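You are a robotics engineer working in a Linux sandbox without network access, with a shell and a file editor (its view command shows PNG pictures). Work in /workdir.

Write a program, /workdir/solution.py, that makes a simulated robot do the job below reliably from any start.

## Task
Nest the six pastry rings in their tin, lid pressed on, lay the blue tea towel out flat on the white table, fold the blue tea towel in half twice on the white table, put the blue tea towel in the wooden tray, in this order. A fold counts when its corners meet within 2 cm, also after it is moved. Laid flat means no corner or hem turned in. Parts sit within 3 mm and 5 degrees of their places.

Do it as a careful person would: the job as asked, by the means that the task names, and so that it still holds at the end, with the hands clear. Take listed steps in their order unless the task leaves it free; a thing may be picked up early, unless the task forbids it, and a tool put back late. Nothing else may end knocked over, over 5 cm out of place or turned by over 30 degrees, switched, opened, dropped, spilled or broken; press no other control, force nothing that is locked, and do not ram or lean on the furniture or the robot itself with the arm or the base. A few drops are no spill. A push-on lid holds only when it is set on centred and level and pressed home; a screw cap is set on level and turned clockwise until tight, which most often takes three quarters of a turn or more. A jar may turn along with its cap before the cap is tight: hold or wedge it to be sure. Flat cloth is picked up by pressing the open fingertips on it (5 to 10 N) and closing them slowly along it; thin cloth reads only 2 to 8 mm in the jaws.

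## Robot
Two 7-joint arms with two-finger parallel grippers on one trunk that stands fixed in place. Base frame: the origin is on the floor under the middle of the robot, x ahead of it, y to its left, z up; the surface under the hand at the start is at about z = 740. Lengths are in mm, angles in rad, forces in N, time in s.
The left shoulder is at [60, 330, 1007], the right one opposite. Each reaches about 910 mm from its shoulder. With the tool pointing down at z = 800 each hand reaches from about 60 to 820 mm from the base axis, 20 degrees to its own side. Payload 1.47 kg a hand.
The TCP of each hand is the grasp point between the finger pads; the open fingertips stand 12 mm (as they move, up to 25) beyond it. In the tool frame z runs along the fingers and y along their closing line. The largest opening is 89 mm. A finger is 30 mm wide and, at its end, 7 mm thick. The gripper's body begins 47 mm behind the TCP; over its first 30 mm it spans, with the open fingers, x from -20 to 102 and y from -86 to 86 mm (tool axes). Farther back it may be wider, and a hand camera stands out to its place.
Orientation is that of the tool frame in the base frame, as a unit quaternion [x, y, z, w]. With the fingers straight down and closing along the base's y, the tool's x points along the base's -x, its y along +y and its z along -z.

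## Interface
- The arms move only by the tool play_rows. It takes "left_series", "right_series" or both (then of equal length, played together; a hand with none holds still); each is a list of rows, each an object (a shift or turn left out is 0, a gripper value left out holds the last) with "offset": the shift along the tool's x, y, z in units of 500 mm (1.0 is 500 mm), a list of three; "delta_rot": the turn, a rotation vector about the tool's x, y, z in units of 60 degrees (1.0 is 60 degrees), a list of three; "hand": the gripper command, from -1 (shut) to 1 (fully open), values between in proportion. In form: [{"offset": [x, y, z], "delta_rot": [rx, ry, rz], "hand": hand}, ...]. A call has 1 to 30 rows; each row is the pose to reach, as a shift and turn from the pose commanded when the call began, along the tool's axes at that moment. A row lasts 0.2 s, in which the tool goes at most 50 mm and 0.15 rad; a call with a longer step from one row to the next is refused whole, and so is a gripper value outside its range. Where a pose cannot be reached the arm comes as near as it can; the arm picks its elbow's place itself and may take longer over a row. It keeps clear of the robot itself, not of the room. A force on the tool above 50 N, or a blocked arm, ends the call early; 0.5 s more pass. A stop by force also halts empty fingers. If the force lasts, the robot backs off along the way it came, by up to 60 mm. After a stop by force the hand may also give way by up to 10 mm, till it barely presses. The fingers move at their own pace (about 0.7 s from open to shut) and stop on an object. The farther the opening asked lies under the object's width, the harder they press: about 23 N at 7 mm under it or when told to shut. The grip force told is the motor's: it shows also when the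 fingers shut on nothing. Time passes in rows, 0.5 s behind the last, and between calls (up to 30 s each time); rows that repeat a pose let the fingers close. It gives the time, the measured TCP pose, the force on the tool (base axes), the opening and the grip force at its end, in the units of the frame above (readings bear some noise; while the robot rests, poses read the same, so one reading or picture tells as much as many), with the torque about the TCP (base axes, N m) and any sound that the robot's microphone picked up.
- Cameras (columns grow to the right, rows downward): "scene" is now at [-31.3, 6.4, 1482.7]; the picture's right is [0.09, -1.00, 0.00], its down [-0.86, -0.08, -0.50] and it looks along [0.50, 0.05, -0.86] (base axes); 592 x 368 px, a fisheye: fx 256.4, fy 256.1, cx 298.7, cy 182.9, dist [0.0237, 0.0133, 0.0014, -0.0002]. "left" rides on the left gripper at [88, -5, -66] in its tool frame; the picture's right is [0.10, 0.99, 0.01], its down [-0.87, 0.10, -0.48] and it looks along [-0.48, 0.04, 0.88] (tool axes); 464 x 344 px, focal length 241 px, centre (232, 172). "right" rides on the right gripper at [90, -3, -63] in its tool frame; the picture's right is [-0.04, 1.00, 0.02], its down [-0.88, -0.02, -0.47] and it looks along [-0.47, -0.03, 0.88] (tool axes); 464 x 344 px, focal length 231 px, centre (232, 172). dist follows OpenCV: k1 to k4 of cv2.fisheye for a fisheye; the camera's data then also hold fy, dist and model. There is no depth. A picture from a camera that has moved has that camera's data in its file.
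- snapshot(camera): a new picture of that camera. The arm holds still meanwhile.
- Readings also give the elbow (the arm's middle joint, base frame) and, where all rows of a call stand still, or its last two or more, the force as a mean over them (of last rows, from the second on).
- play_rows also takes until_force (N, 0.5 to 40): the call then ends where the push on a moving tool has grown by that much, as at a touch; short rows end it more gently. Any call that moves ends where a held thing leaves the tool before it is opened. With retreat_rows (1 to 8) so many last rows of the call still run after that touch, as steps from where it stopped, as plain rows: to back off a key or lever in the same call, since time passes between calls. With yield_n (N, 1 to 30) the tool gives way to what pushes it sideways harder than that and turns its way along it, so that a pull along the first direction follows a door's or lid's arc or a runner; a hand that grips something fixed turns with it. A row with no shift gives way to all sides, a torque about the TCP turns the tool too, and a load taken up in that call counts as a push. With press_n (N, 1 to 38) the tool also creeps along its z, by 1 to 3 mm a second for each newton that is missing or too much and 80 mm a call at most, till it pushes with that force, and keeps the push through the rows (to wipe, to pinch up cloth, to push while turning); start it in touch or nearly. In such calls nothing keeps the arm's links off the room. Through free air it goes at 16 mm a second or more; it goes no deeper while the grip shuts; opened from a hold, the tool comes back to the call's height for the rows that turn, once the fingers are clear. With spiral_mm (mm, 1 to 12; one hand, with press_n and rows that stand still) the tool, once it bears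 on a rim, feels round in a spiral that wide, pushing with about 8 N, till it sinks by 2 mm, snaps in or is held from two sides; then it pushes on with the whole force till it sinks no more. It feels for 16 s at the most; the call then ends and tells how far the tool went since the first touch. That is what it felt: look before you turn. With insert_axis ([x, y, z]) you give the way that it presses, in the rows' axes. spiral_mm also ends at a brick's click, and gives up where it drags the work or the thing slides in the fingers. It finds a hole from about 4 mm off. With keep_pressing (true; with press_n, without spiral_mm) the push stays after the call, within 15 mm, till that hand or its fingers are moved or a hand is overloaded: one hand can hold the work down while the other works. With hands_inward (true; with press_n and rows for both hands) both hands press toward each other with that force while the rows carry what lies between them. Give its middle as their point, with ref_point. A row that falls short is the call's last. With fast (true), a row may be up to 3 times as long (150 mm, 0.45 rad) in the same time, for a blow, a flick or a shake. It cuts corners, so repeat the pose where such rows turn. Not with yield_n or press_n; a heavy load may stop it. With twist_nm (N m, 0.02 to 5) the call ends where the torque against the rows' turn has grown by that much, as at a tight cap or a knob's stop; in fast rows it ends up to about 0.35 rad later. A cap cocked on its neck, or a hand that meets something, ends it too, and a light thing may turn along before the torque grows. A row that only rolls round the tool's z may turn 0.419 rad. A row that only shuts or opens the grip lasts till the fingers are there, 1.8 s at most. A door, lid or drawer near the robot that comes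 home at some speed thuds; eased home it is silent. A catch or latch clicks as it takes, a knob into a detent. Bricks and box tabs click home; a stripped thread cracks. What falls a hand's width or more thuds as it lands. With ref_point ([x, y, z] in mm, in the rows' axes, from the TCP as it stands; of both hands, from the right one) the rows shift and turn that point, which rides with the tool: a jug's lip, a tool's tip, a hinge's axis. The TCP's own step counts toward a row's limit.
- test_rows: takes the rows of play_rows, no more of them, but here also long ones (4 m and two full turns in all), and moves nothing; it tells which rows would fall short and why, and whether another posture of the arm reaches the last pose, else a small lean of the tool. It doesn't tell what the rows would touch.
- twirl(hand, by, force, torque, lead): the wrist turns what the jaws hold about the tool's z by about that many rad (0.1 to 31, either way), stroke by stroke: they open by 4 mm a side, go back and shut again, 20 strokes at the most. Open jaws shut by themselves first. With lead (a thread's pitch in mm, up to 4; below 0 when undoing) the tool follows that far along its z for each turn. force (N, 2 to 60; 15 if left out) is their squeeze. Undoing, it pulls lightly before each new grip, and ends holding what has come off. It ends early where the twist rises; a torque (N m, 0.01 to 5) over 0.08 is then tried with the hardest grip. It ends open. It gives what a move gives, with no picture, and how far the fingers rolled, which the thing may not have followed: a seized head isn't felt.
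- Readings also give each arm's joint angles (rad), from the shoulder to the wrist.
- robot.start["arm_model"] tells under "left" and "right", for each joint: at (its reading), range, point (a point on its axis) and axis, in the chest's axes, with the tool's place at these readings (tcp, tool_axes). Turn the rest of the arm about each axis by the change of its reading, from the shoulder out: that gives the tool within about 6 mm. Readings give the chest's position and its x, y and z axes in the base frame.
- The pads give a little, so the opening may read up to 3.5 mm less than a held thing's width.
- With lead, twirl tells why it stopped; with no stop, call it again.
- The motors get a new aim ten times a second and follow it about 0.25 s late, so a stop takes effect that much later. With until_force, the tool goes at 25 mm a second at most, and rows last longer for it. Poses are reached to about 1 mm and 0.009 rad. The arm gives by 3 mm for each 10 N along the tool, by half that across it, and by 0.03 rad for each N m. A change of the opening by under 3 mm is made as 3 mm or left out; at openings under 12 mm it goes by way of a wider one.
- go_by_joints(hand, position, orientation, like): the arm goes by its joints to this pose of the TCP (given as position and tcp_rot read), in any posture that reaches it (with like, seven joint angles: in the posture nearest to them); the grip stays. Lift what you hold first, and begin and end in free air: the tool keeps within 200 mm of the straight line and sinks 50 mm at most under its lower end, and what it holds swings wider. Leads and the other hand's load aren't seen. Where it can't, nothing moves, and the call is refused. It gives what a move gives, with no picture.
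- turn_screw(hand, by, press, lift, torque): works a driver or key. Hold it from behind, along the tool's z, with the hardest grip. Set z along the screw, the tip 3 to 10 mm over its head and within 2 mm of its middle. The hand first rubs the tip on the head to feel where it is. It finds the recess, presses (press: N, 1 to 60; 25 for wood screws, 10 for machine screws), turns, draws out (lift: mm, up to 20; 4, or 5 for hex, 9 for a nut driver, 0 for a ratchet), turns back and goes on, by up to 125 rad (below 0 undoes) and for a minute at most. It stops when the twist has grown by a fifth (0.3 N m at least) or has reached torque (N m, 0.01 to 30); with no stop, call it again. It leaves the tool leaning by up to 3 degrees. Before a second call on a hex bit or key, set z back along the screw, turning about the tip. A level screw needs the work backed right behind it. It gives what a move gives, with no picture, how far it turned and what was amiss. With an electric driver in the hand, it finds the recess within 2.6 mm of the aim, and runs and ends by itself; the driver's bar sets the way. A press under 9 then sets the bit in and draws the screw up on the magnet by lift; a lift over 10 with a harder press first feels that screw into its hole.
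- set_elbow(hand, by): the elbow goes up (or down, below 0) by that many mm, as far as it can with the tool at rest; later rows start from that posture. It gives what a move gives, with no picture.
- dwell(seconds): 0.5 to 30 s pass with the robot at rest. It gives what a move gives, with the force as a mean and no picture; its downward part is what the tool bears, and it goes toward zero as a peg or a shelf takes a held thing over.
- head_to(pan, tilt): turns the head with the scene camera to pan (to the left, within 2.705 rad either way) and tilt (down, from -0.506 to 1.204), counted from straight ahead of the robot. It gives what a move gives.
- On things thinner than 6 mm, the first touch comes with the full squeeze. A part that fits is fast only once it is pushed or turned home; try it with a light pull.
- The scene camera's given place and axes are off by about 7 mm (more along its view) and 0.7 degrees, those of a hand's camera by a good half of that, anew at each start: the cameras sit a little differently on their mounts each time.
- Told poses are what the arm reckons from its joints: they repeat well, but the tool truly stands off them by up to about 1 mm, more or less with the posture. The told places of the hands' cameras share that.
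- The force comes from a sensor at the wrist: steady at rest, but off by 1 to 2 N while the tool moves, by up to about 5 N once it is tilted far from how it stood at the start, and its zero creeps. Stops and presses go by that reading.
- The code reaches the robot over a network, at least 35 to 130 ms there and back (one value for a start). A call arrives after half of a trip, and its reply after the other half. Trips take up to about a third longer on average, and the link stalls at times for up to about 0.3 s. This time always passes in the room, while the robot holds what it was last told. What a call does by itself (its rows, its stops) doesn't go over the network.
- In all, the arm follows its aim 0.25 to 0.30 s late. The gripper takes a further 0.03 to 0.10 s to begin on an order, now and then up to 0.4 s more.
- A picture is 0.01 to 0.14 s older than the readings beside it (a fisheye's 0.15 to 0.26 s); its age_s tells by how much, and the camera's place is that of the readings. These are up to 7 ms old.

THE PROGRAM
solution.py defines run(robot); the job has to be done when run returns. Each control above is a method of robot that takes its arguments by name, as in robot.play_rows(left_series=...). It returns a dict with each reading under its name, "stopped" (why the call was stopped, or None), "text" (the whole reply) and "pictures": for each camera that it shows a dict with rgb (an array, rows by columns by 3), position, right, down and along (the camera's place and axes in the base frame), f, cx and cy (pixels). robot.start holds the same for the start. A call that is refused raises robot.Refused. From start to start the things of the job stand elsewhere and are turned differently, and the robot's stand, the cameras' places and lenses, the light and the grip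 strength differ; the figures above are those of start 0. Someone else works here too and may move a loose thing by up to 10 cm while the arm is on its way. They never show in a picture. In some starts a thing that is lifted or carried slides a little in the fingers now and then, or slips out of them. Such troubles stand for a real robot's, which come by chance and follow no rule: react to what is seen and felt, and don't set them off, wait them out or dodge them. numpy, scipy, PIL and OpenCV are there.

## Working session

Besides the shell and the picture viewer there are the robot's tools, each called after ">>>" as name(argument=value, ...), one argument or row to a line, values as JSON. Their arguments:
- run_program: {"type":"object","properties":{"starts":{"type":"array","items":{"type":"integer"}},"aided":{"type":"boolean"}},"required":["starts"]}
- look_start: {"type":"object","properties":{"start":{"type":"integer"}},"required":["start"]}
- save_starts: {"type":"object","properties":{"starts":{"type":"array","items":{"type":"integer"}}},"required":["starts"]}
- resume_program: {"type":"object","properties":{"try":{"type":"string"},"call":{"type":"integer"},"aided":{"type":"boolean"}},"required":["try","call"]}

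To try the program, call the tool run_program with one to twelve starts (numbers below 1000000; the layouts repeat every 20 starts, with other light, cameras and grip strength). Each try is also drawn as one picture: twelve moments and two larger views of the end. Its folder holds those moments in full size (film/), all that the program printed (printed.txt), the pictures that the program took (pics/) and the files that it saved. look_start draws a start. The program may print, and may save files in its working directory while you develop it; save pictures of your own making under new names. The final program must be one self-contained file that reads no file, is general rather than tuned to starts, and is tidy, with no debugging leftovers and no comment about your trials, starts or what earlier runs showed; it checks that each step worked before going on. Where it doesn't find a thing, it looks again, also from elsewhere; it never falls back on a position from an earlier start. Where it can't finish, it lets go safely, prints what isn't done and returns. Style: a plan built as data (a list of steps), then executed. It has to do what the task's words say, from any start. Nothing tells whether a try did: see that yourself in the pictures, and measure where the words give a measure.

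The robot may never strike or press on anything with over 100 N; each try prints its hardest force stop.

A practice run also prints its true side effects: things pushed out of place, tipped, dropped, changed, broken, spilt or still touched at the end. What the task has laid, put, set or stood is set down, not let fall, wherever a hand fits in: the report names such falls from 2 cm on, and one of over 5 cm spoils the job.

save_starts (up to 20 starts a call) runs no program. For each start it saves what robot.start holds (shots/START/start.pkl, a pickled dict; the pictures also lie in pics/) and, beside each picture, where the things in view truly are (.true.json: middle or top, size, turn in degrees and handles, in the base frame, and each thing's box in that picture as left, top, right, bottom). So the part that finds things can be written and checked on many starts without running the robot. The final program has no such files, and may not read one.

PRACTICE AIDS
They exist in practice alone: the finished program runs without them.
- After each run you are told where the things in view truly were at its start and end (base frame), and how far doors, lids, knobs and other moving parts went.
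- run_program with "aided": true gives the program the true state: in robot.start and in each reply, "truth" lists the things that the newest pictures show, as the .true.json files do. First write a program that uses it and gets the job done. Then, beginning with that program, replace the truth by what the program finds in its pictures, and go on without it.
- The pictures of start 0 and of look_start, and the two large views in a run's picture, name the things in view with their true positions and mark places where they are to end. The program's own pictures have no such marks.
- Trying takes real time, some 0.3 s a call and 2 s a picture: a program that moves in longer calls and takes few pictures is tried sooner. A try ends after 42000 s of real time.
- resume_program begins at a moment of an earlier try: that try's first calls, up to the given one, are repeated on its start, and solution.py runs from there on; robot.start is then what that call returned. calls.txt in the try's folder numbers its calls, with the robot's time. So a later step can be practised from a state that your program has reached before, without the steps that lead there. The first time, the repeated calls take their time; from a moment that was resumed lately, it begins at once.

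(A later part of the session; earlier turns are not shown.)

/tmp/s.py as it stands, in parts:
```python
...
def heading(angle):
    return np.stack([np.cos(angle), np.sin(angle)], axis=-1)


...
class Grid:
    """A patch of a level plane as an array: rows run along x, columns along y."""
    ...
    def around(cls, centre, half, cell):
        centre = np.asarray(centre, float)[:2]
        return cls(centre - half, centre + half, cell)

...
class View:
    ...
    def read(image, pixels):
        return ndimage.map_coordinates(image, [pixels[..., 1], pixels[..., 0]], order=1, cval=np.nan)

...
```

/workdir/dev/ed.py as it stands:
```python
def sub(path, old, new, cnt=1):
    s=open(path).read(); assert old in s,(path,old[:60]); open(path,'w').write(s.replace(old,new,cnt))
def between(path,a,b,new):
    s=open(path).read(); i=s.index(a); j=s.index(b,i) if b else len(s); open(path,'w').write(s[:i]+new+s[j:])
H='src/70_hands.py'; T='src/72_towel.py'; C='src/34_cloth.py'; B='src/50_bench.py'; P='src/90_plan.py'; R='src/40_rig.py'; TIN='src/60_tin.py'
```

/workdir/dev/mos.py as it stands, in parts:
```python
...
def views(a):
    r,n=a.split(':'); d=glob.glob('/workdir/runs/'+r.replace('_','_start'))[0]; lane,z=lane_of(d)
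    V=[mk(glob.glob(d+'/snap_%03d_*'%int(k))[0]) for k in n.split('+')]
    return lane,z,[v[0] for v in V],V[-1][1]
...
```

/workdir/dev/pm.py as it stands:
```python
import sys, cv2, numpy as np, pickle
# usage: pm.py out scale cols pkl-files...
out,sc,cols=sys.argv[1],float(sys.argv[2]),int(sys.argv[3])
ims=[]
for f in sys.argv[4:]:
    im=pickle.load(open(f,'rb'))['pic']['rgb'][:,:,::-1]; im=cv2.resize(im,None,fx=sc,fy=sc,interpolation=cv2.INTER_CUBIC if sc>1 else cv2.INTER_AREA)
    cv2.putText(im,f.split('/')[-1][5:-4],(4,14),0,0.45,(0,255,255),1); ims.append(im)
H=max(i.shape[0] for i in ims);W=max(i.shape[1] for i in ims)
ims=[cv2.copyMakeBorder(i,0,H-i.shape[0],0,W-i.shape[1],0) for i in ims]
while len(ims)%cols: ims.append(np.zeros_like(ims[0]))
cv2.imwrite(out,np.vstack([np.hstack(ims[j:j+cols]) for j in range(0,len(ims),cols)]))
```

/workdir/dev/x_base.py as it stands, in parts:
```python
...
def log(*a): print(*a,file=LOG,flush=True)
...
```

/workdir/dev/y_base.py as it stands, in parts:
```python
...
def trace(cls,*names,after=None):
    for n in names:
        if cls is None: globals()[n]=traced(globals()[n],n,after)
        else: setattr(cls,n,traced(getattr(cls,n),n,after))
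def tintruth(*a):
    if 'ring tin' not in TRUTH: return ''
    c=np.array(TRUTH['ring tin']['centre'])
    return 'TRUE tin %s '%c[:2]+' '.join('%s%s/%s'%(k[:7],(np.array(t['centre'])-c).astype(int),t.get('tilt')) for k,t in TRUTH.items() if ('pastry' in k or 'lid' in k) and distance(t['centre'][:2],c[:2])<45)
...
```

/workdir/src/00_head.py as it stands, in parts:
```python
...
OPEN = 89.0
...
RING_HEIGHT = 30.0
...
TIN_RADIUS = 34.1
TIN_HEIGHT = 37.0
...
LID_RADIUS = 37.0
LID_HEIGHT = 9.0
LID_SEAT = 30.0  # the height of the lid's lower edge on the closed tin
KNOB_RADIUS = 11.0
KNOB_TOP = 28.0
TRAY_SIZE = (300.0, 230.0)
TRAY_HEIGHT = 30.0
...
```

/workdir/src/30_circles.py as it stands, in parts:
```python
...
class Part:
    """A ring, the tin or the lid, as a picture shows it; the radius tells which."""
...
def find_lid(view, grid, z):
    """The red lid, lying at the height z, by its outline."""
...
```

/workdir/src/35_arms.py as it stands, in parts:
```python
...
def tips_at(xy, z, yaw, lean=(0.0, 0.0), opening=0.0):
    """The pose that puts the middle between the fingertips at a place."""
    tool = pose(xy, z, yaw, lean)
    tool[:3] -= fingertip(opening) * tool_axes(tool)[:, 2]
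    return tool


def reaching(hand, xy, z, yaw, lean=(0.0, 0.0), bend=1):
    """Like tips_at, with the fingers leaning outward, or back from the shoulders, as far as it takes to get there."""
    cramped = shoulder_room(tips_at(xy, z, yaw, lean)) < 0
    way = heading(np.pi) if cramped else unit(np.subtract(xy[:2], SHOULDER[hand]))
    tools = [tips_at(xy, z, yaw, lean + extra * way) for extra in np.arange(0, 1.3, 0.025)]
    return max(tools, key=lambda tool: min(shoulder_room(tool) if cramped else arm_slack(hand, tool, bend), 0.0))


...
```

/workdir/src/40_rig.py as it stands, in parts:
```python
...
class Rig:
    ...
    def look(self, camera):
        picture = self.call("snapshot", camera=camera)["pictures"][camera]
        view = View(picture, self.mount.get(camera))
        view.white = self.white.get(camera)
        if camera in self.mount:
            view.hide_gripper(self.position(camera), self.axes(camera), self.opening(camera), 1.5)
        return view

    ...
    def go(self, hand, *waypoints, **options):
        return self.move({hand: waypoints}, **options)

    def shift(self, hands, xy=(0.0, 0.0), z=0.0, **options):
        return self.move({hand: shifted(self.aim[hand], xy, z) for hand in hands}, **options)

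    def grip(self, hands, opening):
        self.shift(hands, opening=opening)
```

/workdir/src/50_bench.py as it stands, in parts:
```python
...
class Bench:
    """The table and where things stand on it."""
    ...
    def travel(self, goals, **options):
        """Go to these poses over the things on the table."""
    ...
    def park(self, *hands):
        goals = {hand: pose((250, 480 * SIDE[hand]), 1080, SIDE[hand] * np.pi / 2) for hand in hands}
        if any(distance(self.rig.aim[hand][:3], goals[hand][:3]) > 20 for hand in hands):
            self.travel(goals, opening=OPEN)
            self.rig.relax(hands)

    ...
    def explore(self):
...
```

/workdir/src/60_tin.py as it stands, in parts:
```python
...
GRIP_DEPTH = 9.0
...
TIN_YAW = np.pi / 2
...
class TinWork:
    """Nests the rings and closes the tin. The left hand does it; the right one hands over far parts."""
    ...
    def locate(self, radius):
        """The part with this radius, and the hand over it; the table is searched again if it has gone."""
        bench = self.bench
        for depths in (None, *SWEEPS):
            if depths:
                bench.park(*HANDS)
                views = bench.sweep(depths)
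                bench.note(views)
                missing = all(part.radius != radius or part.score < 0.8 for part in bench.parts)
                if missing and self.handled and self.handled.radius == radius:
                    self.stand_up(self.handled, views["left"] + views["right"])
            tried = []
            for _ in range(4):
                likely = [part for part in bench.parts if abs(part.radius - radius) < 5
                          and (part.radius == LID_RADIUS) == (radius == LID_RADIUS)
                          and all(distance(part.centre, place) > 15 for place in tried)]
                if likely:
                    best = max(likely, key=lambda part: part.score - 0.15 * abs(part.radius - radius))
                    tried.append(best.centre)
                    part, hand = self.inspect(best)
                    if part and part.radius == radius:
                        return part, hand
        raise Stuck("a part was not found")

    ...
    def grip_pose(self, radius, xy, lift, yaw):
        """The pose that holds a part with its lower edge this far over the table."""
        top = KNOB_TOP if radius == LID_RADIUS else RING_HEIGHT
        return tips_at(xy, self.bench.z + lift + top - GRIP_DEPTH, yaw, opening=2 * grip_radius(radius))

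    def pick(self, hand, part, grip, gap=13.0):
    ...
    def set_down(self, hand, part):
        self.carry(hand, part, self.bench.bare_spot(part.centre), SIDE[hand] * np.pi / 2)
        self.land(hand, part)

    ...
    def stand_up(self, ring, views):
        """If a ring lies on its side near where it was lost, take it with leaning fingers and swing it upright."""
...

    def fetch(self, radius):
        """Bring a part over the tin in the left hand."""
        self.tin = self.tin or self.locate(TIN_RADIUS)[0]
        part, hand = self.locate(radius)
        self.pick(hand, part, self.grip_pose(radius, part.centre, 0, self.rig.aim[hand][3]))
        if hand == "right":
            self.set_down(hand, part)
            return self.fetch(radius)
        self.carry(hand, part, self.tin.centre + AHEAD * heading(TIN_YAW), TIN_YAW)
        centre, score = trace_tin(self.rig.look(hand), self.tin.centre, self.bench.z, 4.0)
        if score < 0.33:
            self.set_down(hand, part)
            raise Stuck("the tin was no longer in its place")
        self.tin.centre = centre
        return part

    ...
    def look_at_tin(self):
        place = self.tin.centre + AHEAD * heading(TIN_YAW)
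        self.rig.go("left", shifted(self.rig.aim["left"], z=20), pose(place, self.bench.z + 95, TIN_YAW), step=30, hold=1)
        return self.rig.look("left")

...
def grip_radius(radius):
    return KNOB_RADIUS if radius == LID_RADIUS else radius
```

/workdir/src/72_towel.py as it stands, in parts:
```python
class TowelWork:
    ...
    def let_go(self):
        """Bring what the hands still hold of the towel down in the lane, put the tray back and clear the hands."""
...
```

```bash
cd /workdir && d=runs/111_start174; python3 $(ls pm.py dev/pm.py 2>/dev/null | head -1) /tmp/a.png 1.4 2 $d/snap_049* $d/snap_050*; cat src/30_circles.py; grep -h -i -o "[^.]*snap[^ ][^.]*\.\|[^.]* snap [a-z][^.]*" runs/111_start158/calls.txt | grep -v snapshot | head -3
```

```text
# ---------------------------------------------------------------- round things in pictures

DIRECTIONS = heading(np.linspace(0, 2 * np.pi, 144, endpoint=False))
OFFSETS = np.linspace(-8, 8, 161)


@dataclass(eq=False)
class Part:
    """A ring, the tin or the lid, as a picture shows it; the radius tells which."""
    centre: np.ndarray
    radius: float
    score: float


def edge_field(light, seen):
    """Edges as complex numbers: twice the angle of their normal, and a strength up to 1."""
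    along_rows, along_columns = np.gradient(light)
    slope = along_rows + 1j * along_columns
    grain = 2.5 * np.median(np.abs(slope[seen])) if seen.any() else 1.0
    return (slope ** 2 / (np.abs(slope) ** 2 + grain ** 2 + 1e-9) * seen).astype(np.complex64)


def circle_scores(view, grid, z, radii):
    """For each radius, a map of how well the picture's edges follow a level circle there."""
    colours, seen = view.sample(at(grid.xy, z))
    pixel = (view.position[2] - z) / view.picture["f"]
    edges = edge_field(ndimage.gaussian_filter(brightness(colours), 0.6 * pixel / grid.cell), seen)
    half = int(max(radii) / grid.cell) + 6
    span = np.arange(-half, half + 1) * grid.cell
    offset = span[:, None] + 1j * span[None, :]
    scores = []
    for radius in radii:
        weight = np.exp(-0.5 * ((np.abs(offset) - radius) / np.hypot(0.5, 0.6 * pixel)) ** 2)
        kernel = (weight / weight.sum() * np.exp(-2j * np.angle(offset))).astype(np.complex64)
        scores.append(signal.fftconvolve(edges, kernel, mode="same").real)
    return np.array(scores)


def tube_scores(view, grid, foot, top, radii):
    """Like circle_scores, for an upright tube: its rim and its foot both count."""
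    radii = np.asarray(radii)
    rims = circle_scores(view, grid, top, radii - WALL / 2)
    feet = circle_scores(view, grid, foot, radii - 0.75 * WALL)
    return rims + 0.6 * ndimage.maximum_filter(feet, (1, 3, 3))


def radial_rise(view, image, centre, radius, z):
    """How an image rises outward across a circle, from -1 to 1, by direction and by offset."""
    points = centre + DIRECTIONS[:, None] * (radius + OFFSETS)[:, None]
    values, seen = view.sample(at(points, z), image)
    rise = ndimage.gaussian_filter(values, (1.5, 2.5), order=(0, 1), mode=("wrap", "nearest")) * seen
    near = np.abs(rise[:, np.abs(OFFSETS) < 5])
    return rise / (near.max(axis=1, keepdims=True) + 3 * np.median(near) + 1e-9)


def trace_circle(strength, centre, edges=(0.0,), reach=3.0):
    """The centre at which circles at these offsets gather the most strength, and their mean strength."""
    best = np.zeros(2)
    for span in (reach, reach / 8):
        shifts = Grid.around(best, span, span / 10).xy.reshape(-1, 2)
        offsets = (shifts @ DIRECTIONS.T)[:, None] + np.array(edges)[:, None]
        columns = np.rint(np.interp(offsets, OFFSETS, np.arange(len(OFFSETS)))).astype(int)
        scores = strength[np.arange(len(DIRECTIONS)), columns].mean(axis=(1, 2))
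        best = shifts[scores.argmax()]
    return centre + best, float(scores.max())


def trace_ring(view, centre, radius, top, reach=1.5):
    rise = radial_rise(view, brightness(view.rgb), centre, radius, top)
    return trace_circle(np.abs(rise) ** 0.7, centre, (0.0, -WALL), reach)


def hollow_darkness(view, ring, z):
    """How clearly the table shows dark through a ring: between its near rim and its far foot."""
    near_side = DIRECTIONS @ (ring.centre - view.position[:2]) < 0
    rise = radial_rise(view, brightness(view.rgb), ring.centre, ring.radius - WALL, z + RING_HEIGHT * near_side[:, None])
    return trace_circle(rise, ring.centre, reach=1.5)[1]


def trace_tin(view, centre, z, reach=3.0):
    """The tin by its rim, which is brighter than the hollow it surrounds."""
    rise = radial_rise(view, brightness(view.rgb), centre, TIN_RADIUS - WALL, z + TIN_HEIGHT)
    return trace_circle(rise, centre, reach=reach)


def trace_nested(view, centre, radius, floor):
    """The innermost ring in the tin, by its bluish top and by its wall against the dark floor."""
    logs = np.log(view.rgb + 25)
    steel = logs[..., 2] - 0.5 * logs[..., 0]
    far_side = DIRECTIONS @ unit(centre - view.position[:2]) > 0.2
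    for reach in (min(6.0, TIN_RADIUS - WALL - radius), 1.5):
        inner, outer = (radial_rise(view, steel, centre, edge, floor + RING_HEIGHT) for edge in (radius - WALL, radius))
        foot = radial_rise(view, brightness(view.rgb), centre, radius - WALL, floor) * far_side[:, None]
        centre, score = trace_circle(np.minimum(inner, -outer) / 2 + (inner - outer) / 4 + foot, centre, reach=reach)
    return centre, score


def find_lid(view, grid, z):
    """The red lid, lying at the height z, by its outline."""
    red, _ = view.tints()
    redness, seen = view.sample(at(grid.xy, z + LID_HEIGHT / 2), red)
    depth = ndimage.distance_transform_edt(np.pad((redness > 0.35) & seen, 1))[1:-1, 1:-1] * grid.cell
    centre, score = grid.place(np.unravel_index(depth.argmax(), depth.shape)), 0.0
    if depth.max() > 0.7 * LID_RADIUS:
        far_side = DIRECTIONS @ (centre - view.position[:2]) + LID_RADIUS > 0
        for reach in (5.0, 2.0):
            rise = radial_rise(view, -red, centre, LID_RADIUS, z + LID_HEIGHT * far_side[:, None])
            centre, score = trace_circle(rise, centre, reach=reach)
    return Part(centre, LID_RADIUS, 2 * score)


def find_tubes(view, grid, foot, top, radii):
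    scores = tube_scores(view, grid, foot, top, radii)
    best = ndimage.maximum_filter(scores, (1, int(31 / grid.cell), int(31 / grid.cell)))
    peaks = np.argwhere((scores > 0.5) & (scores == best) & (scores > best.max(axis=0) - 0.25))
    return [Part(grid.place(index), radii[size], float(scores[size][tuple(index)])) for size, *index in peaks]


def find_toppled(views, places, z, radius):
    """Of these places, the one that looks most like a ring lying on its side; and the yaw of its axis."""
    arch = radius * (heading(np.linspace(0, np.pi, 7)) + (0, 1))
    points = np.array([[(along, *point) for along in (-out, out) for point in arch] for out in (RING_HEIGHT / 2, 7)])
    ways = np.stack([np.cross(points[0] - (0, 0, radius), (1, 0, 0)) / radius, np.tile((1, 0, 0), (2 * len(arch), 1))])
    yaws = np.arange(0, np.pi, np.pi / 16)
    scores, looks = np.zeros((len(yaws), len(places), 2)), np.full((len(places), 1), 0.3)
    for view in views:
        edges = edge_field(ndimage.gaussian_filter(brightness(view.rgb), 1.0), view.usable > 0)
        seen = view.sample(at(places[None], z))[1][0] & (np.linalg.norm(places - view.position[:2], axis=1) < 240)
        looks[seen] += 1
        for score, yaw in zip(scores, yaws):
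            pixels, onward = (view.project(at(places[seen], z)[:, None, None] + model @ turn([0, 0, -yaw]))
                              for model in (points, points + ways))
            found = ndimage.map_coordinates(edges, (pixels[..., 1], pixels[..., 0]), order=0)
            score[seen] -= (found * np.exp(-2j * np.angle((onward - pixels) @ (1j, 1)))).real.mean(axis=-1)
    scores = (scores / looks).min(axis=-1)
    yaw, place = np.unravel_index(scores.argmax(), scores.shape)
    return Part(places[place], radius, float(scores.max())), yaws[yaw]


def distinct(parts):
    """Of sightings that overlap, the clearest."""
    kept = []
    for part in sorted(parts, key=lambda part: -part.score):
        if all(distance(part.centre, other.centre) > 0.8 * (part.radius + other.radius) for other in kept):
            kept.append(part)
    return kept


def spot_parts(view, grid, z):
    """The steel rings, the cream tin and the red lid that stand on this patch of the table."""
    red, blue = view.tints()

    def off_colour(part, top, expected):
        band = at(part.centre + (part.radius - np.arange(0.5, 6))[:, None, None] * DIRECTIONS, top)
        return max(distance([view.sample(band, image)[0].mean() for image in (red, blue)], expected) - 0.08, 0)

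    rings = find_tubes(view, grid, z, z + RING_HEIGHT, RING_RADII)
    tins = find_tubes(view, grid, z + TIN_FLOOR, z + TIN_HEIGHT, [TIN_RADIUS])
    for ring in rings:
        ring.centre, rim = trace_ring(view, ring.centre, ring.radius, z + RING_HEIGHT)
        ring.score += rim + hollow_darkness(view, ring, z) - 0.9 - 2.5 * off_colour(ring, z + RING_HEIGHT, (-0.02, 0.02))
    for tin in tins:
        tin.centre, rim = trace_tin(view, trace_tin(view, tin.centre, z, 7.0)[0], z)
        tin.score += rim - 4 * off_colour(tin, z + TIN_HEIGHT, (0.04, -0.12))
    return distinct([part for part in rings + tins + [find_lid(view, grid, z)] if part.score > 0.6])
```

View /tmp/a.png

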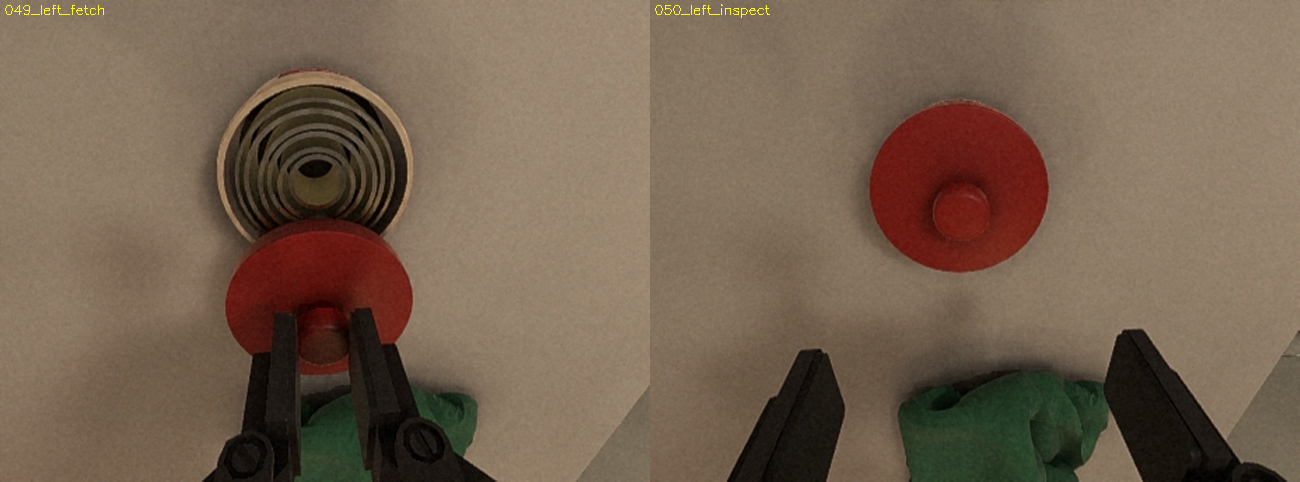

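```bash
cd /workdir && cat > dev/t62.py <<'E'
import re,sys
for d in sys.argv[1:]:
    t=open(d+'/log.txt').read()
    for blk in re.findall(r'STEP press the lid on.*?(?=\nSTEP|\Z)',t,re.S):
        if '< pick' not in blk: continue
        b=blk[blk.rindex('< pick')-300:]
        ops=re.findall(r"#\d+ play \d+ (\{.*?\})?.*?\('l', \[.*?, ([\d.]+)\], \[.*?, ([-\d.]+)\], ([\d.]+)\)",b)
        st=re.search(r'STUCK (.*)',b)
        print(d[5:],' '.join('%s%s'%(o[3],'/p%s'%re.search(r"press_n': (\d+)",o[0]).group(1) if 'press' in o[0] else '/u%s'%o[2] if 'until' in o[0] else '') for o in ops[:11] if float(o[3])<40),st.group(1) if st else '')
E
python3 dev/t62.py runs/111_* runs/110_* runs/108_* runs/102_*
```

```text
111_start150 35.3/u-0.2 21.1 21.1 21.1 21.1 21.1/u2.3 21.1/p14 21.6/p22 21.6/p30 
111_start153 34.8/u0.4 21.3 21.3 19.7 19.7 19.7/u0.5 19.7 19.7 19.7/u1.0 34.3 34.3 a part did not go into its place
111_start153 34.8/u0.3 21.3 21.3 21.3 21.3 21.3/u0.7 21.3/p14 21.6/p22 
111_start158 34.8/u-0.2 20.8 20.8 20.8 20.8 20.8/u0.4 20.8/p14 21.2/p22 
111_start159 34.7/u0.9 20.8 20.8 20.8 20.8 20.8/u1.3 20.8/p14 20.8/p22 21.7/p30 
111_start160 34.9/u-0.6 21.6 21.6 21.6 21.6 21.6/u-0.6 21.6/p14 21.6/p22 21.6/p30 
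111_start164 34.8/u0.4 21.1 21.1 13.6 a part did not arrive in the grip
111_start164 34.8/u0.4 21.1 21.1 20.5 20.5 20.5/u1.5 20.5 20.5 20.5/u1.0 35.2 35.2 a part did not go into its place
111_start164 35.6/u0.5 21.1 21.1 21.1 21.1 21.1/u1.0 21.1/p14 21.1/p22 21.6/p30 
111_start167 34.8/u0.0 21.5 21.5 21.5 21.5 21.5/u1.5 21.5/p14 21.5/p22 
111_start169 34.8/u-0.1 21.1 21.1 21.1 21.1 21.1/u0.2 34.8 34.8 the tin was no longer in its place
111_start169 35.2/u0.1 21.1 21.1 21.1 21.1 21.1/u0.3 21.1/p14 21.1/p22 
111_start171 34.8/u-0.2 21.6 21.6 21.6 21.6 21.6/u0.3 21.6/p14 21.6/p22 
111_start174 34.6/u0.3 21.4 21.4 19.1 19.1 13.9/u1.9 a part left the grip over the tin
111_start175 34.3/u0.2 21.1 21.1 21.1 21.1 21.1/u1.0 21.1/p14 21.4/p22 
111_start181 35.7/u0.3 21.1 21.1 21.1 21.1 21.1/u1.7 21.1/p14 21.1/p22 
110_start139 34.9/u0.2 21.2 21.2 21.2 21.2 21.2/u0.5 21.2/p14 21.6/p22 21.6/p30 
110_start142 35.2/u-0.3 21.2 21.2 21.2 21.2 21.2/u1.6 21.2/p14 21.2/p22 21.6/p30 
110_start143 34.8/u0.1 20.7 20.7 20.7 20.7 20.7/u0.5 20.7/p14 21.1/p22 
110_start144 34.8/u0.4 21.1 21.1 21.1 21.1 21.1/u0.9 21.1/p14 21.1/p22 
110_start145 34.8/u-0.3 21.6 21.6 21.6 21.6 21.6/u-0.7 21.6/p14 21.6/p22 21.6/p30 
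110_start146 34.8/u0.3 21.1 21.1 21.1 21.1 21.1/u2.5 21.1/p14 22.1/p22 
110_start147 34.7/u0.5 21.6 21.6 21.6 21.6 21.6/u0.6 21.6/p14 21.6/p22 21.6/p30 
110_start149 35.3/u0.3 21.1 21.1 21.1 21.1 21.1/u0.6 21.1/p14 22.0/p22 
110_start151 35.0/u-0.2 21.3 21.3 21.3 21.3 21.3/u0.2 21.3/p14 21.3/p22 21.7/p30 
110_start154 34.9/u0.0 21.2 21.2 21.2 21.2 21.2/u0.1 21.2/p14 21.2/p22 
110_start155 34.8/u-0.4 21.1 21.1 21.1 21.1 21.1/u0.3 21.1/p14 
110_start161 34.8/u0.0 21.2 21.2 21.2 21.2 21.2/u2.5 21.2/p14 21.6/p22 
108_start130 34.4/u0.6 21.2 21.2 21.2 21.2 21.2/u1.7 21.2/p14 21.6/p22 
108_start131 34.7/u-0.3 21.7 21.7 21.7 21.7 21.7/u1.7 21.7/p14 21.7/p22 
108_start132 34.7/u-0.2 21.3 21.3 21.3 21.3 21.3/u0.2 21.3/p14 21.3/p22 
108_start133 35.2/u0.5 21.2 21.2 21.2 21.2 21.2/u1.0 21.2/p14 21.2/p22 
108_start134 35.1/u0.4 21.3 21.3 21.3 21.3 21.3/u0.7 21.3/p14 
108_start135 34.8/u0.2 21.1 21.1 21.1 21.1 21.1/u1.2 21.1/p14 21.1/p22 21.6/p30 
108_start136 34.8/u-0.1 21.2 21.2 21.2 21.2 21.2/u0.6 21.2/p14 21.2/p22 21.5/p30 
108_start137 34.9/u0.5 21.1 21.1 21.1 21.1 21.1/u0.8 21.1/p14 21.1/p22 
108_start138 35.3/u0.5 21.2 21.2 21.2 21.2 21.2/u1.1 21.2/p14 21.2/p22 
108_start140 34.7/u0.2 21.6 21.6 21.6 21.6 21.6/u0.4 21.6/p14 21.6/p22 
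108_start141 34.8/u-0.1 21.3 21.3 21.3 21.3 21.3/u0.4 21.3/p14 21.3/p22 21.6/p30 
108_start148 34.8/u0.2 21.6 21.6 21.6 21.6 21.6/u0.5 21.6/p14 21.6/p22 
102_start118 34.7/u0.0 21.2 21.2 21.2 21.2 21.2/u0.6 21.2/p14 21.2/p22 
102_start119 35.1/u-0.1 21.2 21.2 21.2 21.2 21.2/u0.6 21.2/p14 21.2/p22 
102_start120 35.2/u0.2 21.2 21.2 21.2 21.2 21.2/u1.1 21.2/p14 21.2/p22 
102_start121 35.1/u0.3 21.1 21.1 21.1 21.1 21.1/u0.7 21.1/p14 21.1/p22 
102_start122 34.8/u0.6 21.2 21.2 21.2 21.2 21.2/u1.4 21.2/p14 21.2/p22 21.5/p30 
102_start123 34.7/u0.2 20.7 20.7 20.7 20.7 20.7/u0.5 20.7/p14 20.7/p22 
102_start124 34.7/u0.7 21.4 21.4 21.4 21.4 19.9/u6.3 19.9 12.9 a part did not arrive in the grip
102_start124 34.7/u0.7 21.1 21.1 21.1 21.1 21.1/u1.5 21.1/p14 21.1/p22 
102_start125 34.7/u-0.1 21.6 21.6 21.6 21.6 21.6/u2.2 21.6/p14 21.6/p22 21.6/p30 
102_start126 34.6/u0.6 21.3 21.3 21.3 21.3 21.3/u1.2 21.3/p14 21.3/p22 21.7/p30 
102_start127 34.9/u0.0 21.6 21.6 21.6 21.6 21.6/u0.2 21.6/p14 21.6/p22 
102_start128 34.8/u0.1 21.6 21.6 21.6 21.6 21.6/u-0.3 21.6/p14 
102_start129 35.2/u-0.1 21.2 21.2 21.2 21.2 21.2/u0.5 21.2/p14 21.2/p22 
```

```bash
cd /workdir && cp -r src src_bak111 && cat > /tmp/e.py <<'E'
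exec(open('dev/ed.py').read())
sub(TIN,'''                missing = all(part.radius != radius or part.score < 0.8 for part in bench.parts)
                if missing and self.handled and self.handled.radius == radius:
                    self.stand_up(self.handled, views["left"] + views["right"])
''','''                if self.handled and all(part.radius != radius or part.score < 0.8 for part in bench.parts):
                    if self.handled.radius == radius != LID_RADIUS:
                        self.stand_up(self.handled, views["left"] + views["right"])
                    elif (self.handled.radius, radius) == (LID_RADIUS, TIN_RADIUS):
                        self.uncover(self.handled)
''')
sub(TIN,'''        top = KNOB_TOP if radius == LID_RADIUS else RING_HEIGHT
        return tips_at(xy, self.bench.z + lift + top - GRIP_DEPTH, yaw, opening=2 * grip_radius(radius))
''','''        tips = LID_HEIGHT + 4 if radius == LID_RADIUS else RING_HEIGHT - GRIP_DEPTH
        return tips_at(xy, self.bench.z + lift + tips, yaw, opening=2 * grip_radius(radius))
''')
sub(TIN,'''    def fetch(self, radius):''','''    def uncover(self, lid):
        """If the lid lies loose on the tin near where it was lost, put it back on the table."""
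        bench = self.bench
        bench.park("right")
        for _ in range(2):
            bench.travel({"left": reaching("left", lid.centre + 15 * heading(TIN_YAW), bench.z + 125, TIN_YAW)}, opening=OPEN)
            lid = find_lid(self.rig.look("left"), Grid.around(lid.centre, 150, 0.7), bench.z + LID_SEAT + 2)
            if lid.score < 0.8:
                return
        bench.parts = [lid, Part(lid.centre, TIN_RADIUS, lid.score)]
        self.pick("left", lid, self.grip_pose(LID_RADIUS, lid.centre, TIN_HEIGHT, TIN_YAW), 24)
        self.set_down("left", lid)

    def fetch(self, radius):''')
sub('src/00_head.py','KNOB_TOP = 28.0\n','')
E
python3 /tmp/e.py; grep -n KNOB_TOP src/*.py dev/y*.py; cat dev/mk.sh dev/y6.py; cat dev/y_base.py | head -90
```

```text
#!/bin/bash
# usage: mk.sh experiment.py  -> solution.py = src + helpers + experiment
cd /workdir; cat src/*.py dev/x_base.py "$@" > solution.py; python3 -m py_compile solution.py
# full plan with logging and a wall-clock limit
T0=time.time(); LIMIT=LIMIT_MIN*60
_succ=succeeds; _mk=make_plan; B=[]
class TimeUp(Exception): pass
def make_plan(b): B.append(b); return _mk(b)
def succeeds(step,action):
    b=B[0]
    if action is step.work:
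        if time.time()-T0>LIMIT and 'flat' in step.name: raise TimeUp
        if 'flat' in step.name and len(B)==1: B.append(0); save_state(b)
        log('STEP',step.name,'call',STATE['calls'],'min %.0f'%((time.time()-T0)/60))
    try:
        if action: action()
    except Stuck as e:
        log('STUCK',e); print(step.name+':',str(e)[-70:]); return False
    return True
def _after(name,cams):
    f=getattr(TowelWork,name)
    def w(self,*a):
        r=f(self,*a)
        for c in cams: snap(self.rig,c,'after_'+name)
        towel(name); return r
    setattr(TowelWork,name,w)
_after('lay_flat',HANDS)
_run=run
def run(robot):
    try: _run(robot)
    except TimeUp: print('time up')
import inspect as _insp, traceback
def _fmt(x):
    if isinstance(x,Part): return 'Part(%s r%.0f %.2f)'%(r1(x.centre),x.radius,x.score)
    if isinstance(x,Tip): return 'Tip(%s to%.0f a%.2f)'%(r1(x.place),np.degrees(bearing(x.inward)),x.angle)
    if isinstance(x,Sheet): return 'Sheet(%s blunt%s sides%s flaw%.1f)'%(x.corners.astype(int).tolist(),x.blunt.round().astype(int).tolist(),np.linalg.norm(x.corners-np.roll(x.corners,-1,0),axis=1).astype(int).tolist(),x.flaw)
    if isinstance(x,Frame): return 'Frame(%s %.1f)'%(r1(x.origin),np.degrees(x.yaw))
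    if isinstance(x,np.ndarray): return str(r1(x)) if x.size<13 else 'array%s'%(x.shape,)
    if isinstance(x,(float,np.floating)): return '%.2f'%x
    if isinstance(x,(tuple,list)): return '('+', '.join(map(_fmt,x[:12]))+')'
    if isinstance(x,dict): return '{'+', '.join(k+':'+_fmt(v) for k,v in x.items())+'}'
    if isinstance(x,(View,Grid)) or hasattr(x,'rig'): return '.'
    return str(x)[:300]
def traced(f,name,after=None):
    def w(*a,**k):
        old=STATE['tag']; STATE['tag']=name
        try: r=f(*a,**k)
        finally: STATE['tag']=old
        log('<',name,_fmt(a),'->',_fmt(r),after(*a) if after else ''); return r
    return w
def trace(cls,*names,after=None):
    for n in names:
        if cls is None: globals()[n]=traced(globals()[n],n,after)
        else: setattr(cls,n,traced(getattr(cls,n),n,after))
def tintruth(*a):
    if 'ring tin' not in TRUTH: return ''
    c=np.array(TRUTH['ring tin']['centre'])
    return 'TRUE tin %s '%c[:2]+' '.join('%s%s/%s'%(k[:7],(np.array(t['centre'])-c).astype(int),t.get('tilt')) for k,t in TRUTH.items() if ('pastry' in k or 'lid' in k) and distance(t['centre'][:2],c[:2])<45)
trace(Bench,'touch_table','find_tray','note','calibrate',after=lambda b,*a:_fmt((b.z,b.table,b.tray,b.parts)))
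trace(None,'find_toppled'); trace(TinWork,'inspect','pick','stand_up','land','set_down','centre_ring','lower_into_tin')
trace(TinWork,'measure_nested','fetch',after=lambda t,*a:_fmt((t.tin,t.hollow))+tintruth())
trace(None,'trace_nested')
def _tw(*a):
    t=TRUTH.get('blue tea towel'); return 'TOWEL %s open %s'%(np.array(t['own_corners']).astype(int).tolist(),t['lies_open']) if t else ''
trace(TowelWork,*[n for n in vars(TowelWork) if n.startswith(('take_','open_','lay_','fold','put_','check','hang','square','sheet','slide','lying','untw','draw_'))],after=_tw)
trace(None,'fit_sheet',after=_tw)
trace(Hands,'stretch','gather','scoop','clasp','press','slide',after=lambda h,*a:_fmt([h.rig.opening(k) for k in HANDS]))
def save_state(b):
    log('STATE',STATE['calls'],repr(dict(z=float(b.z),table=(b.table.origin.tolist(),float(b.table.yaw)),tray=(b.tray.origin.tolist(),float(b.tray.yaw)),tin=b.tin.centre.tolist(),mount={h:m.tolist() for h,m in b.rig.mount.items()},white={h:m.tolist() for h,m in b.rig.white.items()})))
def load_state(b,s):
    b.z=s['z']; b.table=Frame(np.array(s['table'][0]),s['table'][1]); b.tray=Frame(np.array(s['tray'][0]),s['tray'][1]); b.tin=Part(np.array(s['tin']),TIN_RADIUS,1); b.rig.mount={h:np.array(m) for h,m in s['mount'].items()}; b.rig.white={h:np.array(m) for h,m in s['white'].items()}
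```

```bash
cd /workdir && cat > dev/z40.py <<'E'
trace(TinWork,'uncover',after=lambda t,*a:tintruth()); trace(None,'find_lid')
def run(robot):
    b=Bench(robot); t=TinWork(b); b.rig.grip(['left'],45); b.rig.shift(['left'],z=40); b.explore()
    t.handled=Part(np.array([585.,198.]),LID_RADIUS,1.)
    def tries(f):
        for k in range(3):
            try: return f()
            except Stuck as e: log('STUCK',e); print('stuck',e); t.let_go()
    for off in ((6,4),(-16,5),(0,-26),(0,50)):
        lid=tries(lambda:t.fetch(LID_RADIUS))
        if lid is None: print('lost'); return
        print('fetched; now drop at',off,tintruth())
        b.rig.go('left',t.grip_pose(LID_RADIUS,t.tin.centre+off,44,TIN_YAW),step=20,hold=1); b.rig.grip(['left'],45); b.rig.shift(['left'],z=40); t.let_go()
    tries(t.close); print('closed',b.tin is not None); t.tin and t.look_at_tin(); print(tintruth())
E
bash dev/mk.sh dev/y_base.py dev/z40.py
```

```text
(no output)
```

>>> resume_program(
  try="111_start174",
  call=181,
  aided=true,
)

```text
start 174: the program ran to its end; ended at 774 s after 396 calls; force stops 0; side effects: none; picture: runs/112_start174/film.png
truly, at the start (base frame, mm): smallest pastry ring middle [430.0, -17.0, 757.0], turned 21.0 degrees; very small pastry ring middle [426.0, 190.0, 757.0], turned 86.0 degrees; small pastry ring middle [419.0, 109.0, 757.0], turned -160.0 degrees; medium pastry ring middle [407.0, -128.0, 757.0], turned -91.0 degrees; large pastry ring middle [412.0, -200.0, 757.0], turned -109.0 degrees; largest pastry ring middle [437.0, -292.0, 757.0], turned -92.0 degrees; tin lid middle [532.0, 16.0, 756.0], turned -105.0 degrees; blue tea towel middle [631.0, -141.0, 767.0], its own corners [[736.0, -59.0,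 743.0], [730.0, -157.0, 748.0], [519.0, -228.0, 743.0], [692.0, -119.0, 793.0]], 18% lying open; white table top [675.0, 237.0, 742.0], turned -92.0 degrees; linen tray top [567.0, -457.0, 748.0], turned -87.0 degrees; ring tin middle [585.0, 148.0, 761.0], turned -60.0 degrees; green t-shirt middle [571.0, 420.0, 770.0], its own corners (two of the hem, then the upper outer ends) [[621.0, 361.0, 744.0], [533.0, 400.0, 743.0], [636.0, 477.0, 743.0], [618.0, 435.0, 779.0]], the middle of its top edge [608.0, 444.0, 771.0], 22% lying open; wooden tray middle [567.0, -457.0, 757.0], turned -87.0 degrees
truly, at the end (base frame, mm): smallest pastry ring middle [585.0, 149.0, 761.0], turned 24.0 degrees; very small pastry ring middle [586.0, 151.0, 761.0], turned 84.0 degrees; small pastry ring middle [586.0, 149.0, 761.0], turned -159.0 degrees; medium pastry ring middle [585.0, 150.0, 761.0], turned -92.0 degrees; large pastry ring middle [586.0, 149.0, 761.0], turned -80.0 degrees; largest pastry ring middle [586.0, 149.0, 761.0], turned -134.0 degrees; tin lid middle [588.0, 103.0, 778.0], turned -110.0 degrees; blue tea towel middle [631.0, -141.0, 767.0], its own corners [[736.0, -59.0, 743.0], [730.0, -157.0, 748.0], [519.0, -228.0, 743.0], [692.0, -119.0, 793.0]], 18% lying open; white table top [675.0, 237.0, 742.0], turned -92.0 degrees; linen tray top [567.0, -457.0, 748.0], turned -87.0 degrees; ring tin middle [586.0, 149.0, 761.0], turned -59.0 degrees; green t-shirt middle [571.0, 420.0, 770.0], its own corners (two of the hem, then the upper outer ends) [[621.0, 361.0, 744.0], [533.0, 400.0, 743.0], [636.0, 477.0, 743.0], [618.0, 435.0, 779.0]], the middle of its top edge [608.0, 444.0, 771.0], 22% lying open
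fetched; now drop at (6, 4) TRUE tin [586. 148.] smalles[-1  1  0]/0 very sm[0 3 0]/0 small p[0 1 0]/0 medium [-1  2  0]/0 large p[0 1 0]/0 largest[0 1 0]/180
fetched; now drop at (-16, 5) TRUE tin [586. 149.] smalles[-1  0  0]/0 very sm[0 2 0]/0 small p[0 0 0]/0 medium [-1  1  0]/0 large p[0 0 0]/0 largest[0 0 0]/180
fetched; now drop at (0, -26) TRUE tin [586. 149.] smalles[-1  0  0]/0 very sm[0 2 0]/0 small p[0 0 0]/0 medium [-1  1  0]/0 large p[0 0 0]/0 largest[0 0 0]/180
stuck a part was not found
stuck a part was not found
stuck a part was not found
lost
```

```bash
cd /workdir && d=runs/112_start174; grep -E "^(< (uncover|pick|inspect|note|set_down)|STUCK)|find_lid \(., ., 77" $d/log.txt | cut -c1-190 | head -70; ls $d | grep uncover; python3 dev/pm.py /tmp/a.png 0.9 3 $(ls $d/snap*uncover* | sed -n '2p;4p;6p;7p;8p;9p')
```

```text
< note (., {left:(., ., ., ., ., .), right:(., ., ., ., ., .)}) -> None (740.00, Frame([326.0, 0.0] -1.8), Frame([566.0, -454.5] 3.1), (Part([594.9, 180.1] r37 0.68)))
< note (., {left:(., ., ., ., ., .), right:(., ., ., ., ., .)}) -> None (742.24, Frame([324.0, 0.0] -1.8), Frame([566.0, -454.5] 3.1), (Part([594.4, 177.8] r37 0.71)))
< note (., {left:(., ., ., ., ., .), right:(., ., ., ., ., .)}) -> None (742.24, Frame([324.0, 0.0] -1.8), Frame([566.0, -454.5] 3.1), ())
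< find_lid (., ., 774.24) -> Part([586.5, 148.0] r37 1.78) 
< find_lid (., ., 774.24) -> Part([587.0, 146.6] r37 1.31) 
< pick (., left, Part([587.0, 146.6] r37 1.31), [587.0, 146.6, 817.2, 1.6, 0.0, 0.0], 24) -> None 
< set_down (., left, Part([489.3, 100.1] r37 1.31)) -> None 
< uncover (., Part([585.0, 198.0] r37 1.00)) -> None TRUE tin [586. 148.] smalles[-1  1  0]/0 very sm[0 3 0]/0 small p[0 1 0]/0 medium [-1  2  0]/0 large p[0 1 0]/0 largest[0 1 0]/180
< inspect (., Part([587.0, 146.6] r34 1.31)) -> (Part([585.9, 147.6] r34 1.78), left) 
< inspect (., Part([489.3, 100.1] r37 1.31)) -> (Part([489.8, 100.3] r37 1.65), left) 
< pick (., left, Part([489.8, 100.3] r37 1.65), [489.8, 100.3, 780.2, 1.6, 0.0, 0.0]) -> None 
< inspect (., Part([586.0, 148.4] r34 1.78)) -> (None, None) 
< note (., {left:(., ., ., ., ., .), right:(., ., ., ., ., .)}) -> None (742.24, Frame([324.0, 0.0] -1.8), Frame([566.0, -454.5] 3.1), (Part([589.6, 168.3] r37 0.75)))
< find_lid (., ., 774.24) -> Part([592.0, 154.7] r37 1.17) 
< find_lid (., ., 774.24) -> Part([591.6, 155.2] r37 0.91) 
< pick (., left, Part([591.6, 155.2] r37 0.91), [591.6, 155.2, 817.2, 1.6, 0.0, 0.0], 24) -> None 
< set_down (., left, Part([514.7, 75.0] r37 0.91)) -> None 
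< uncover (., Part([585.6, 198.1] r37 1.65)) -> None TRUE tin [586. 149.] smalles[-1  0  0]/0 very sm[0 2 0]/0 small p[0 0 0]/0 medium [-1  1  0]/0 large p[0 0 0]/0 largest[0 0 0]/180
< inspect (., Part([591.6, 155.2] r34 0.91)) -> (Part([585.6, 148.1] r34 1.77), left) 
< inspect (., Part([514.7, 75.0] r37 0.91)) -> (Part([515.5, 76.4] r37 1.63), left) 
< pick (., left, Part([515.5, 76.4] r37 1.63), [515.5, 76.4, 780.2, 1.6, 0.0, 0.0]) -> None 
< inspect (., Part([585.3, 148.7] r34 1.77)) -> (None, None) 
< note (., {left:(., ., ., ., ., .), right:(., ., ., ., ., .)}) -> None (742.24, Frame([324.0, 0.0] -1.8), Frame([566.0, -454.5] 3.1), (Part([574.7, 169.6] r37 0.69)))
< find_lid (., ., 774.24) -> Part([571.2, 152.8] r37 1.02) 
< find_lid (., ., 774.24) -> Part([569.9, 154.4] r37 0.81) 
< pick (., left, Part([569.9, 154.4] r37 0.81), [569.9, 154.4, 817.2, 1.6, 0.0, 0.0], 24) -> None 
< set_down (., left, Part([474.2, 105.0] r37 0.81)) -> None 
< uncover (., Part([585.0, 198.4] r37 1.63)) -> None TRUE tin [586. 149.] smalles[-1  0  0]/0 very sm[0 2 0]/0 small p[0 0 0]/0 medium [-1  1  0]/0 large p[0 0 0]/0 largest[0 0 0]/180
< inspect (., Part([569.9, 154.4] r34 0.81)) -> (Part([585.6, 148.0] r34 1.68), left) 
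< inspect (., Part([473.6, 105.6] r37 1.29)) -> (Part([472.8, 105.2] r37 1.65), left) 
< pick (., left, Part([472.8, 105.2] r37 1.65), [472.8, 105.2, 780.2, 1.6, 0.0, 0.0]) -> None 
< inspect (., Part([585.6, 148.5] r34 1.68)) -> (None, None) 
< note (., {left:(., ., ., ., ., .), right:(., ., ., ., ., .)}) -> None (742.24, Frame([324.0, 0.0] -1.8), Frame([566.0, -454.5] 3.1), (Part([592.2, 115.2] r37 0.77)))
< find_lid (., ., 774.24) -> Part([585.9, 123.3] r37 0.00) 
< uncover (., Part([585.4, 198.4] r37 1.65)) -> None TRUE tin [586. 149.] smalles[-1  0  0]/0 very sm[0 2 0]/0 small p[0 0 0]/0 medium [-1  1  0]/0 large p[0 0 0]/0 largest[0 0 0]/180
< note (., {left:(., ., ., ., ., .), right:(., ., ., ., ., .)}) -> None (742.24, Frame([324.0, 0.0] -1.8), Frame([566.0, -454.5] 3.1), (Part([592.3, 110.5] r37 0.67)))
< find_lid (., ., 774.24) -> Part([584.5, 123.3] r37 0.00) 
< uncover (., Part([585.4, 198.4] r37 1.65)) -> None TRUE tin [586. 149.] smalles[-1  0  0]/0 very sm[0 2 0]/0 small p[0 0 0]/0 medium [-1  1  0]/0 large p[0 0 0]/0 largest[0 0 0]/180
< note (., {left:(., ., ., ., ., .), right:(., ., ., ., ., .)}) -> None (742.24, Frame([324.0, 0.0] -1.8), Frame([566.0, -454.5] 3.1), (Part([580.3, 115.6] r37 0.77), Part([297.6, -514.2] r1
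< find_lid (., ., 774.24) -> Part([585.2, 123.3] r37 0.00) 
< uncover (., Part([585.4, 198.4] r37 1.65)) -> None TRUE tin [586. 149.] smalles[-1  0  0]/0 very sm[0 2 0]/0 small p[0 0 0]/0 medium [-1  1  0]/0 large p[0 0 0]/0 largest[0 0 0]/180
STUCK a part was not found
< note (., {left:(., ., ., ., ., .), right:(., ., ., ., ., .)}) -> None (742.24, Frame([324.0, 0.0] -1.8), Frame([566.0, -454.5] 3.1), (Part([592.2, 115.2] r37 0.76)))
< find_lid (., ., 774.24) -> Part([585.9, 123.3] r37 0.00) 
< uncover (., Part([585.4, 198.4] r37 1.65)) -> None TRUE tin [586. 149.] smalles[-1  0  0]/0 very sm[0 2 0]/0 small p[0 0 0]/0 medium [-1  1  0]/0 large p[0 0 0]/0 largest[0 0 0]/180
< note (., {left:(., ., ., ., ., .), right:(., ., ., ., ., .)}) -> None (742.24, Frame([324.0, 0.0] -1.8), Frame([566.0, -454.5] 3.1), (Part([581.6, 112.3] r37 0.67)))
< find_lid (., ., 774.24) -> Part([584.5, 123.3] r37 0.00) 
< uncover (., Part([585.4, 198.4] r37 1.65)) -> None TRUE tin [586. 149.] smalles[-1  0  0]/0 very sm[0 2 0]/0 small p[0 0 0]/0 medium [-1  1  0]/0 large p[0 0 0]/0 largest[0 0 0]/180
< note (., {left:(., ., ., ., ., .), right:(., ., ., ., ., .)}) -> None (742.24, Frame([324.0, 0.0] -1.8), Frame([566.0, -454.5] 3.1), (Part([580.5, 115.2] r37 0.78)))
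< find_lid (., ., 774.24) -> Part([586.6, 124.0] r37 0.00) 
< uncover (., Part([585.4, 198.4] r37 1.65)) -> None TRUE tin [586. 149.] smalles[-1  0  0]/0 very sm[0 2 0]/0 small p[0 0 0]/0 medium [-1  1  0]/0 large p[0 0 0]/0 largest[0 0 0]/180
STUCK a part was not found
< note (., {left:(., ., ., ., ., .), right:(., ., ., ., ., .)}) -> None (742.24, Frame([324.0, 0.0] -1.8), Frame([566.0, -454.5] 3.1), (Part([591.6, 115.1] r37 0.77)))
< find_lid (., ., 774.24) -> Part([585.9, 124.0] r37 0.00) 
< uncover (., Part([585.4, 198.4] r37 1.65)) -> None TRUE tin [586. 149.] smalles[-1  0  0]/0 very sm[0 2 0]/0 small p[0 0 0]/0 medium [-1  1  0]/0 large p[0 0 0]/0 largest[0 0 0]/180
< note (., {left:(., ., ., ., ., .), right:(., ., ., ., ., .)}) -> None (742.24, Frame([324.0, 0.0] -1.8), Frame([566.0, -454.5] 3.1), (Part([582.8, 112.2] r37 0.69)))
< find_lid (., ., 774.24) -> Part([584.5, 123.3] r37 0.00) 
< uncover (., Part([585.4, 198.4] r37 1.65)) -> None TRUE tin [586. 149.] smalles[-1  0  0]/0 very sm[0 2 0]/0 small p[0 0 0]/0 medium [-1  1  0]/0 large p[0 0 0]/0 largest[0 0 0]/180
< note (., {left:(., ., ., ., ., .), right:(., ., ., ., ., .)}) -> None (742.24, Frame([324.0, 0.0] -1.8), Frame([566.0, -454.5] 3.1), (Part([580.6, 115.1] r37 0.77)))
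< find_lid (., ., 774.24) -> Part([585.9, 124.0] r37 0.00) 
< uncover (., Part([585.4, 198.4] r37 1.65)) -> None TRUE tin [586. 149.] smalles[-1  0  0]/0 very sm[0 2 0]/0 small p[0 0 0]/0 medium [-1  1  0]/0 large p[0 0 0]/0 largest[0 0 0]/180
STUCK a part was not found
snap_030_left_uncover.pkl
snap_031_left_uncover.pkl
snap_048_left_uncover.pkl
snap_049_left_uncover.pkl
snap_068_left_uncover.pkl
snap_069_left_uncover.pkl
snap_088_left_uncover.pkl
snap_101_left_uncover.pkl
snap_114_left_uncover.pkl
snap_127_left_uncover.pkl
snap_140_left_uncover.pkl
snap_153_left_uncover.pkl
snap_166_left_uncover.pkl
snap_179_left_uncover.pkl
snap_192_left_uncover.pkl
```

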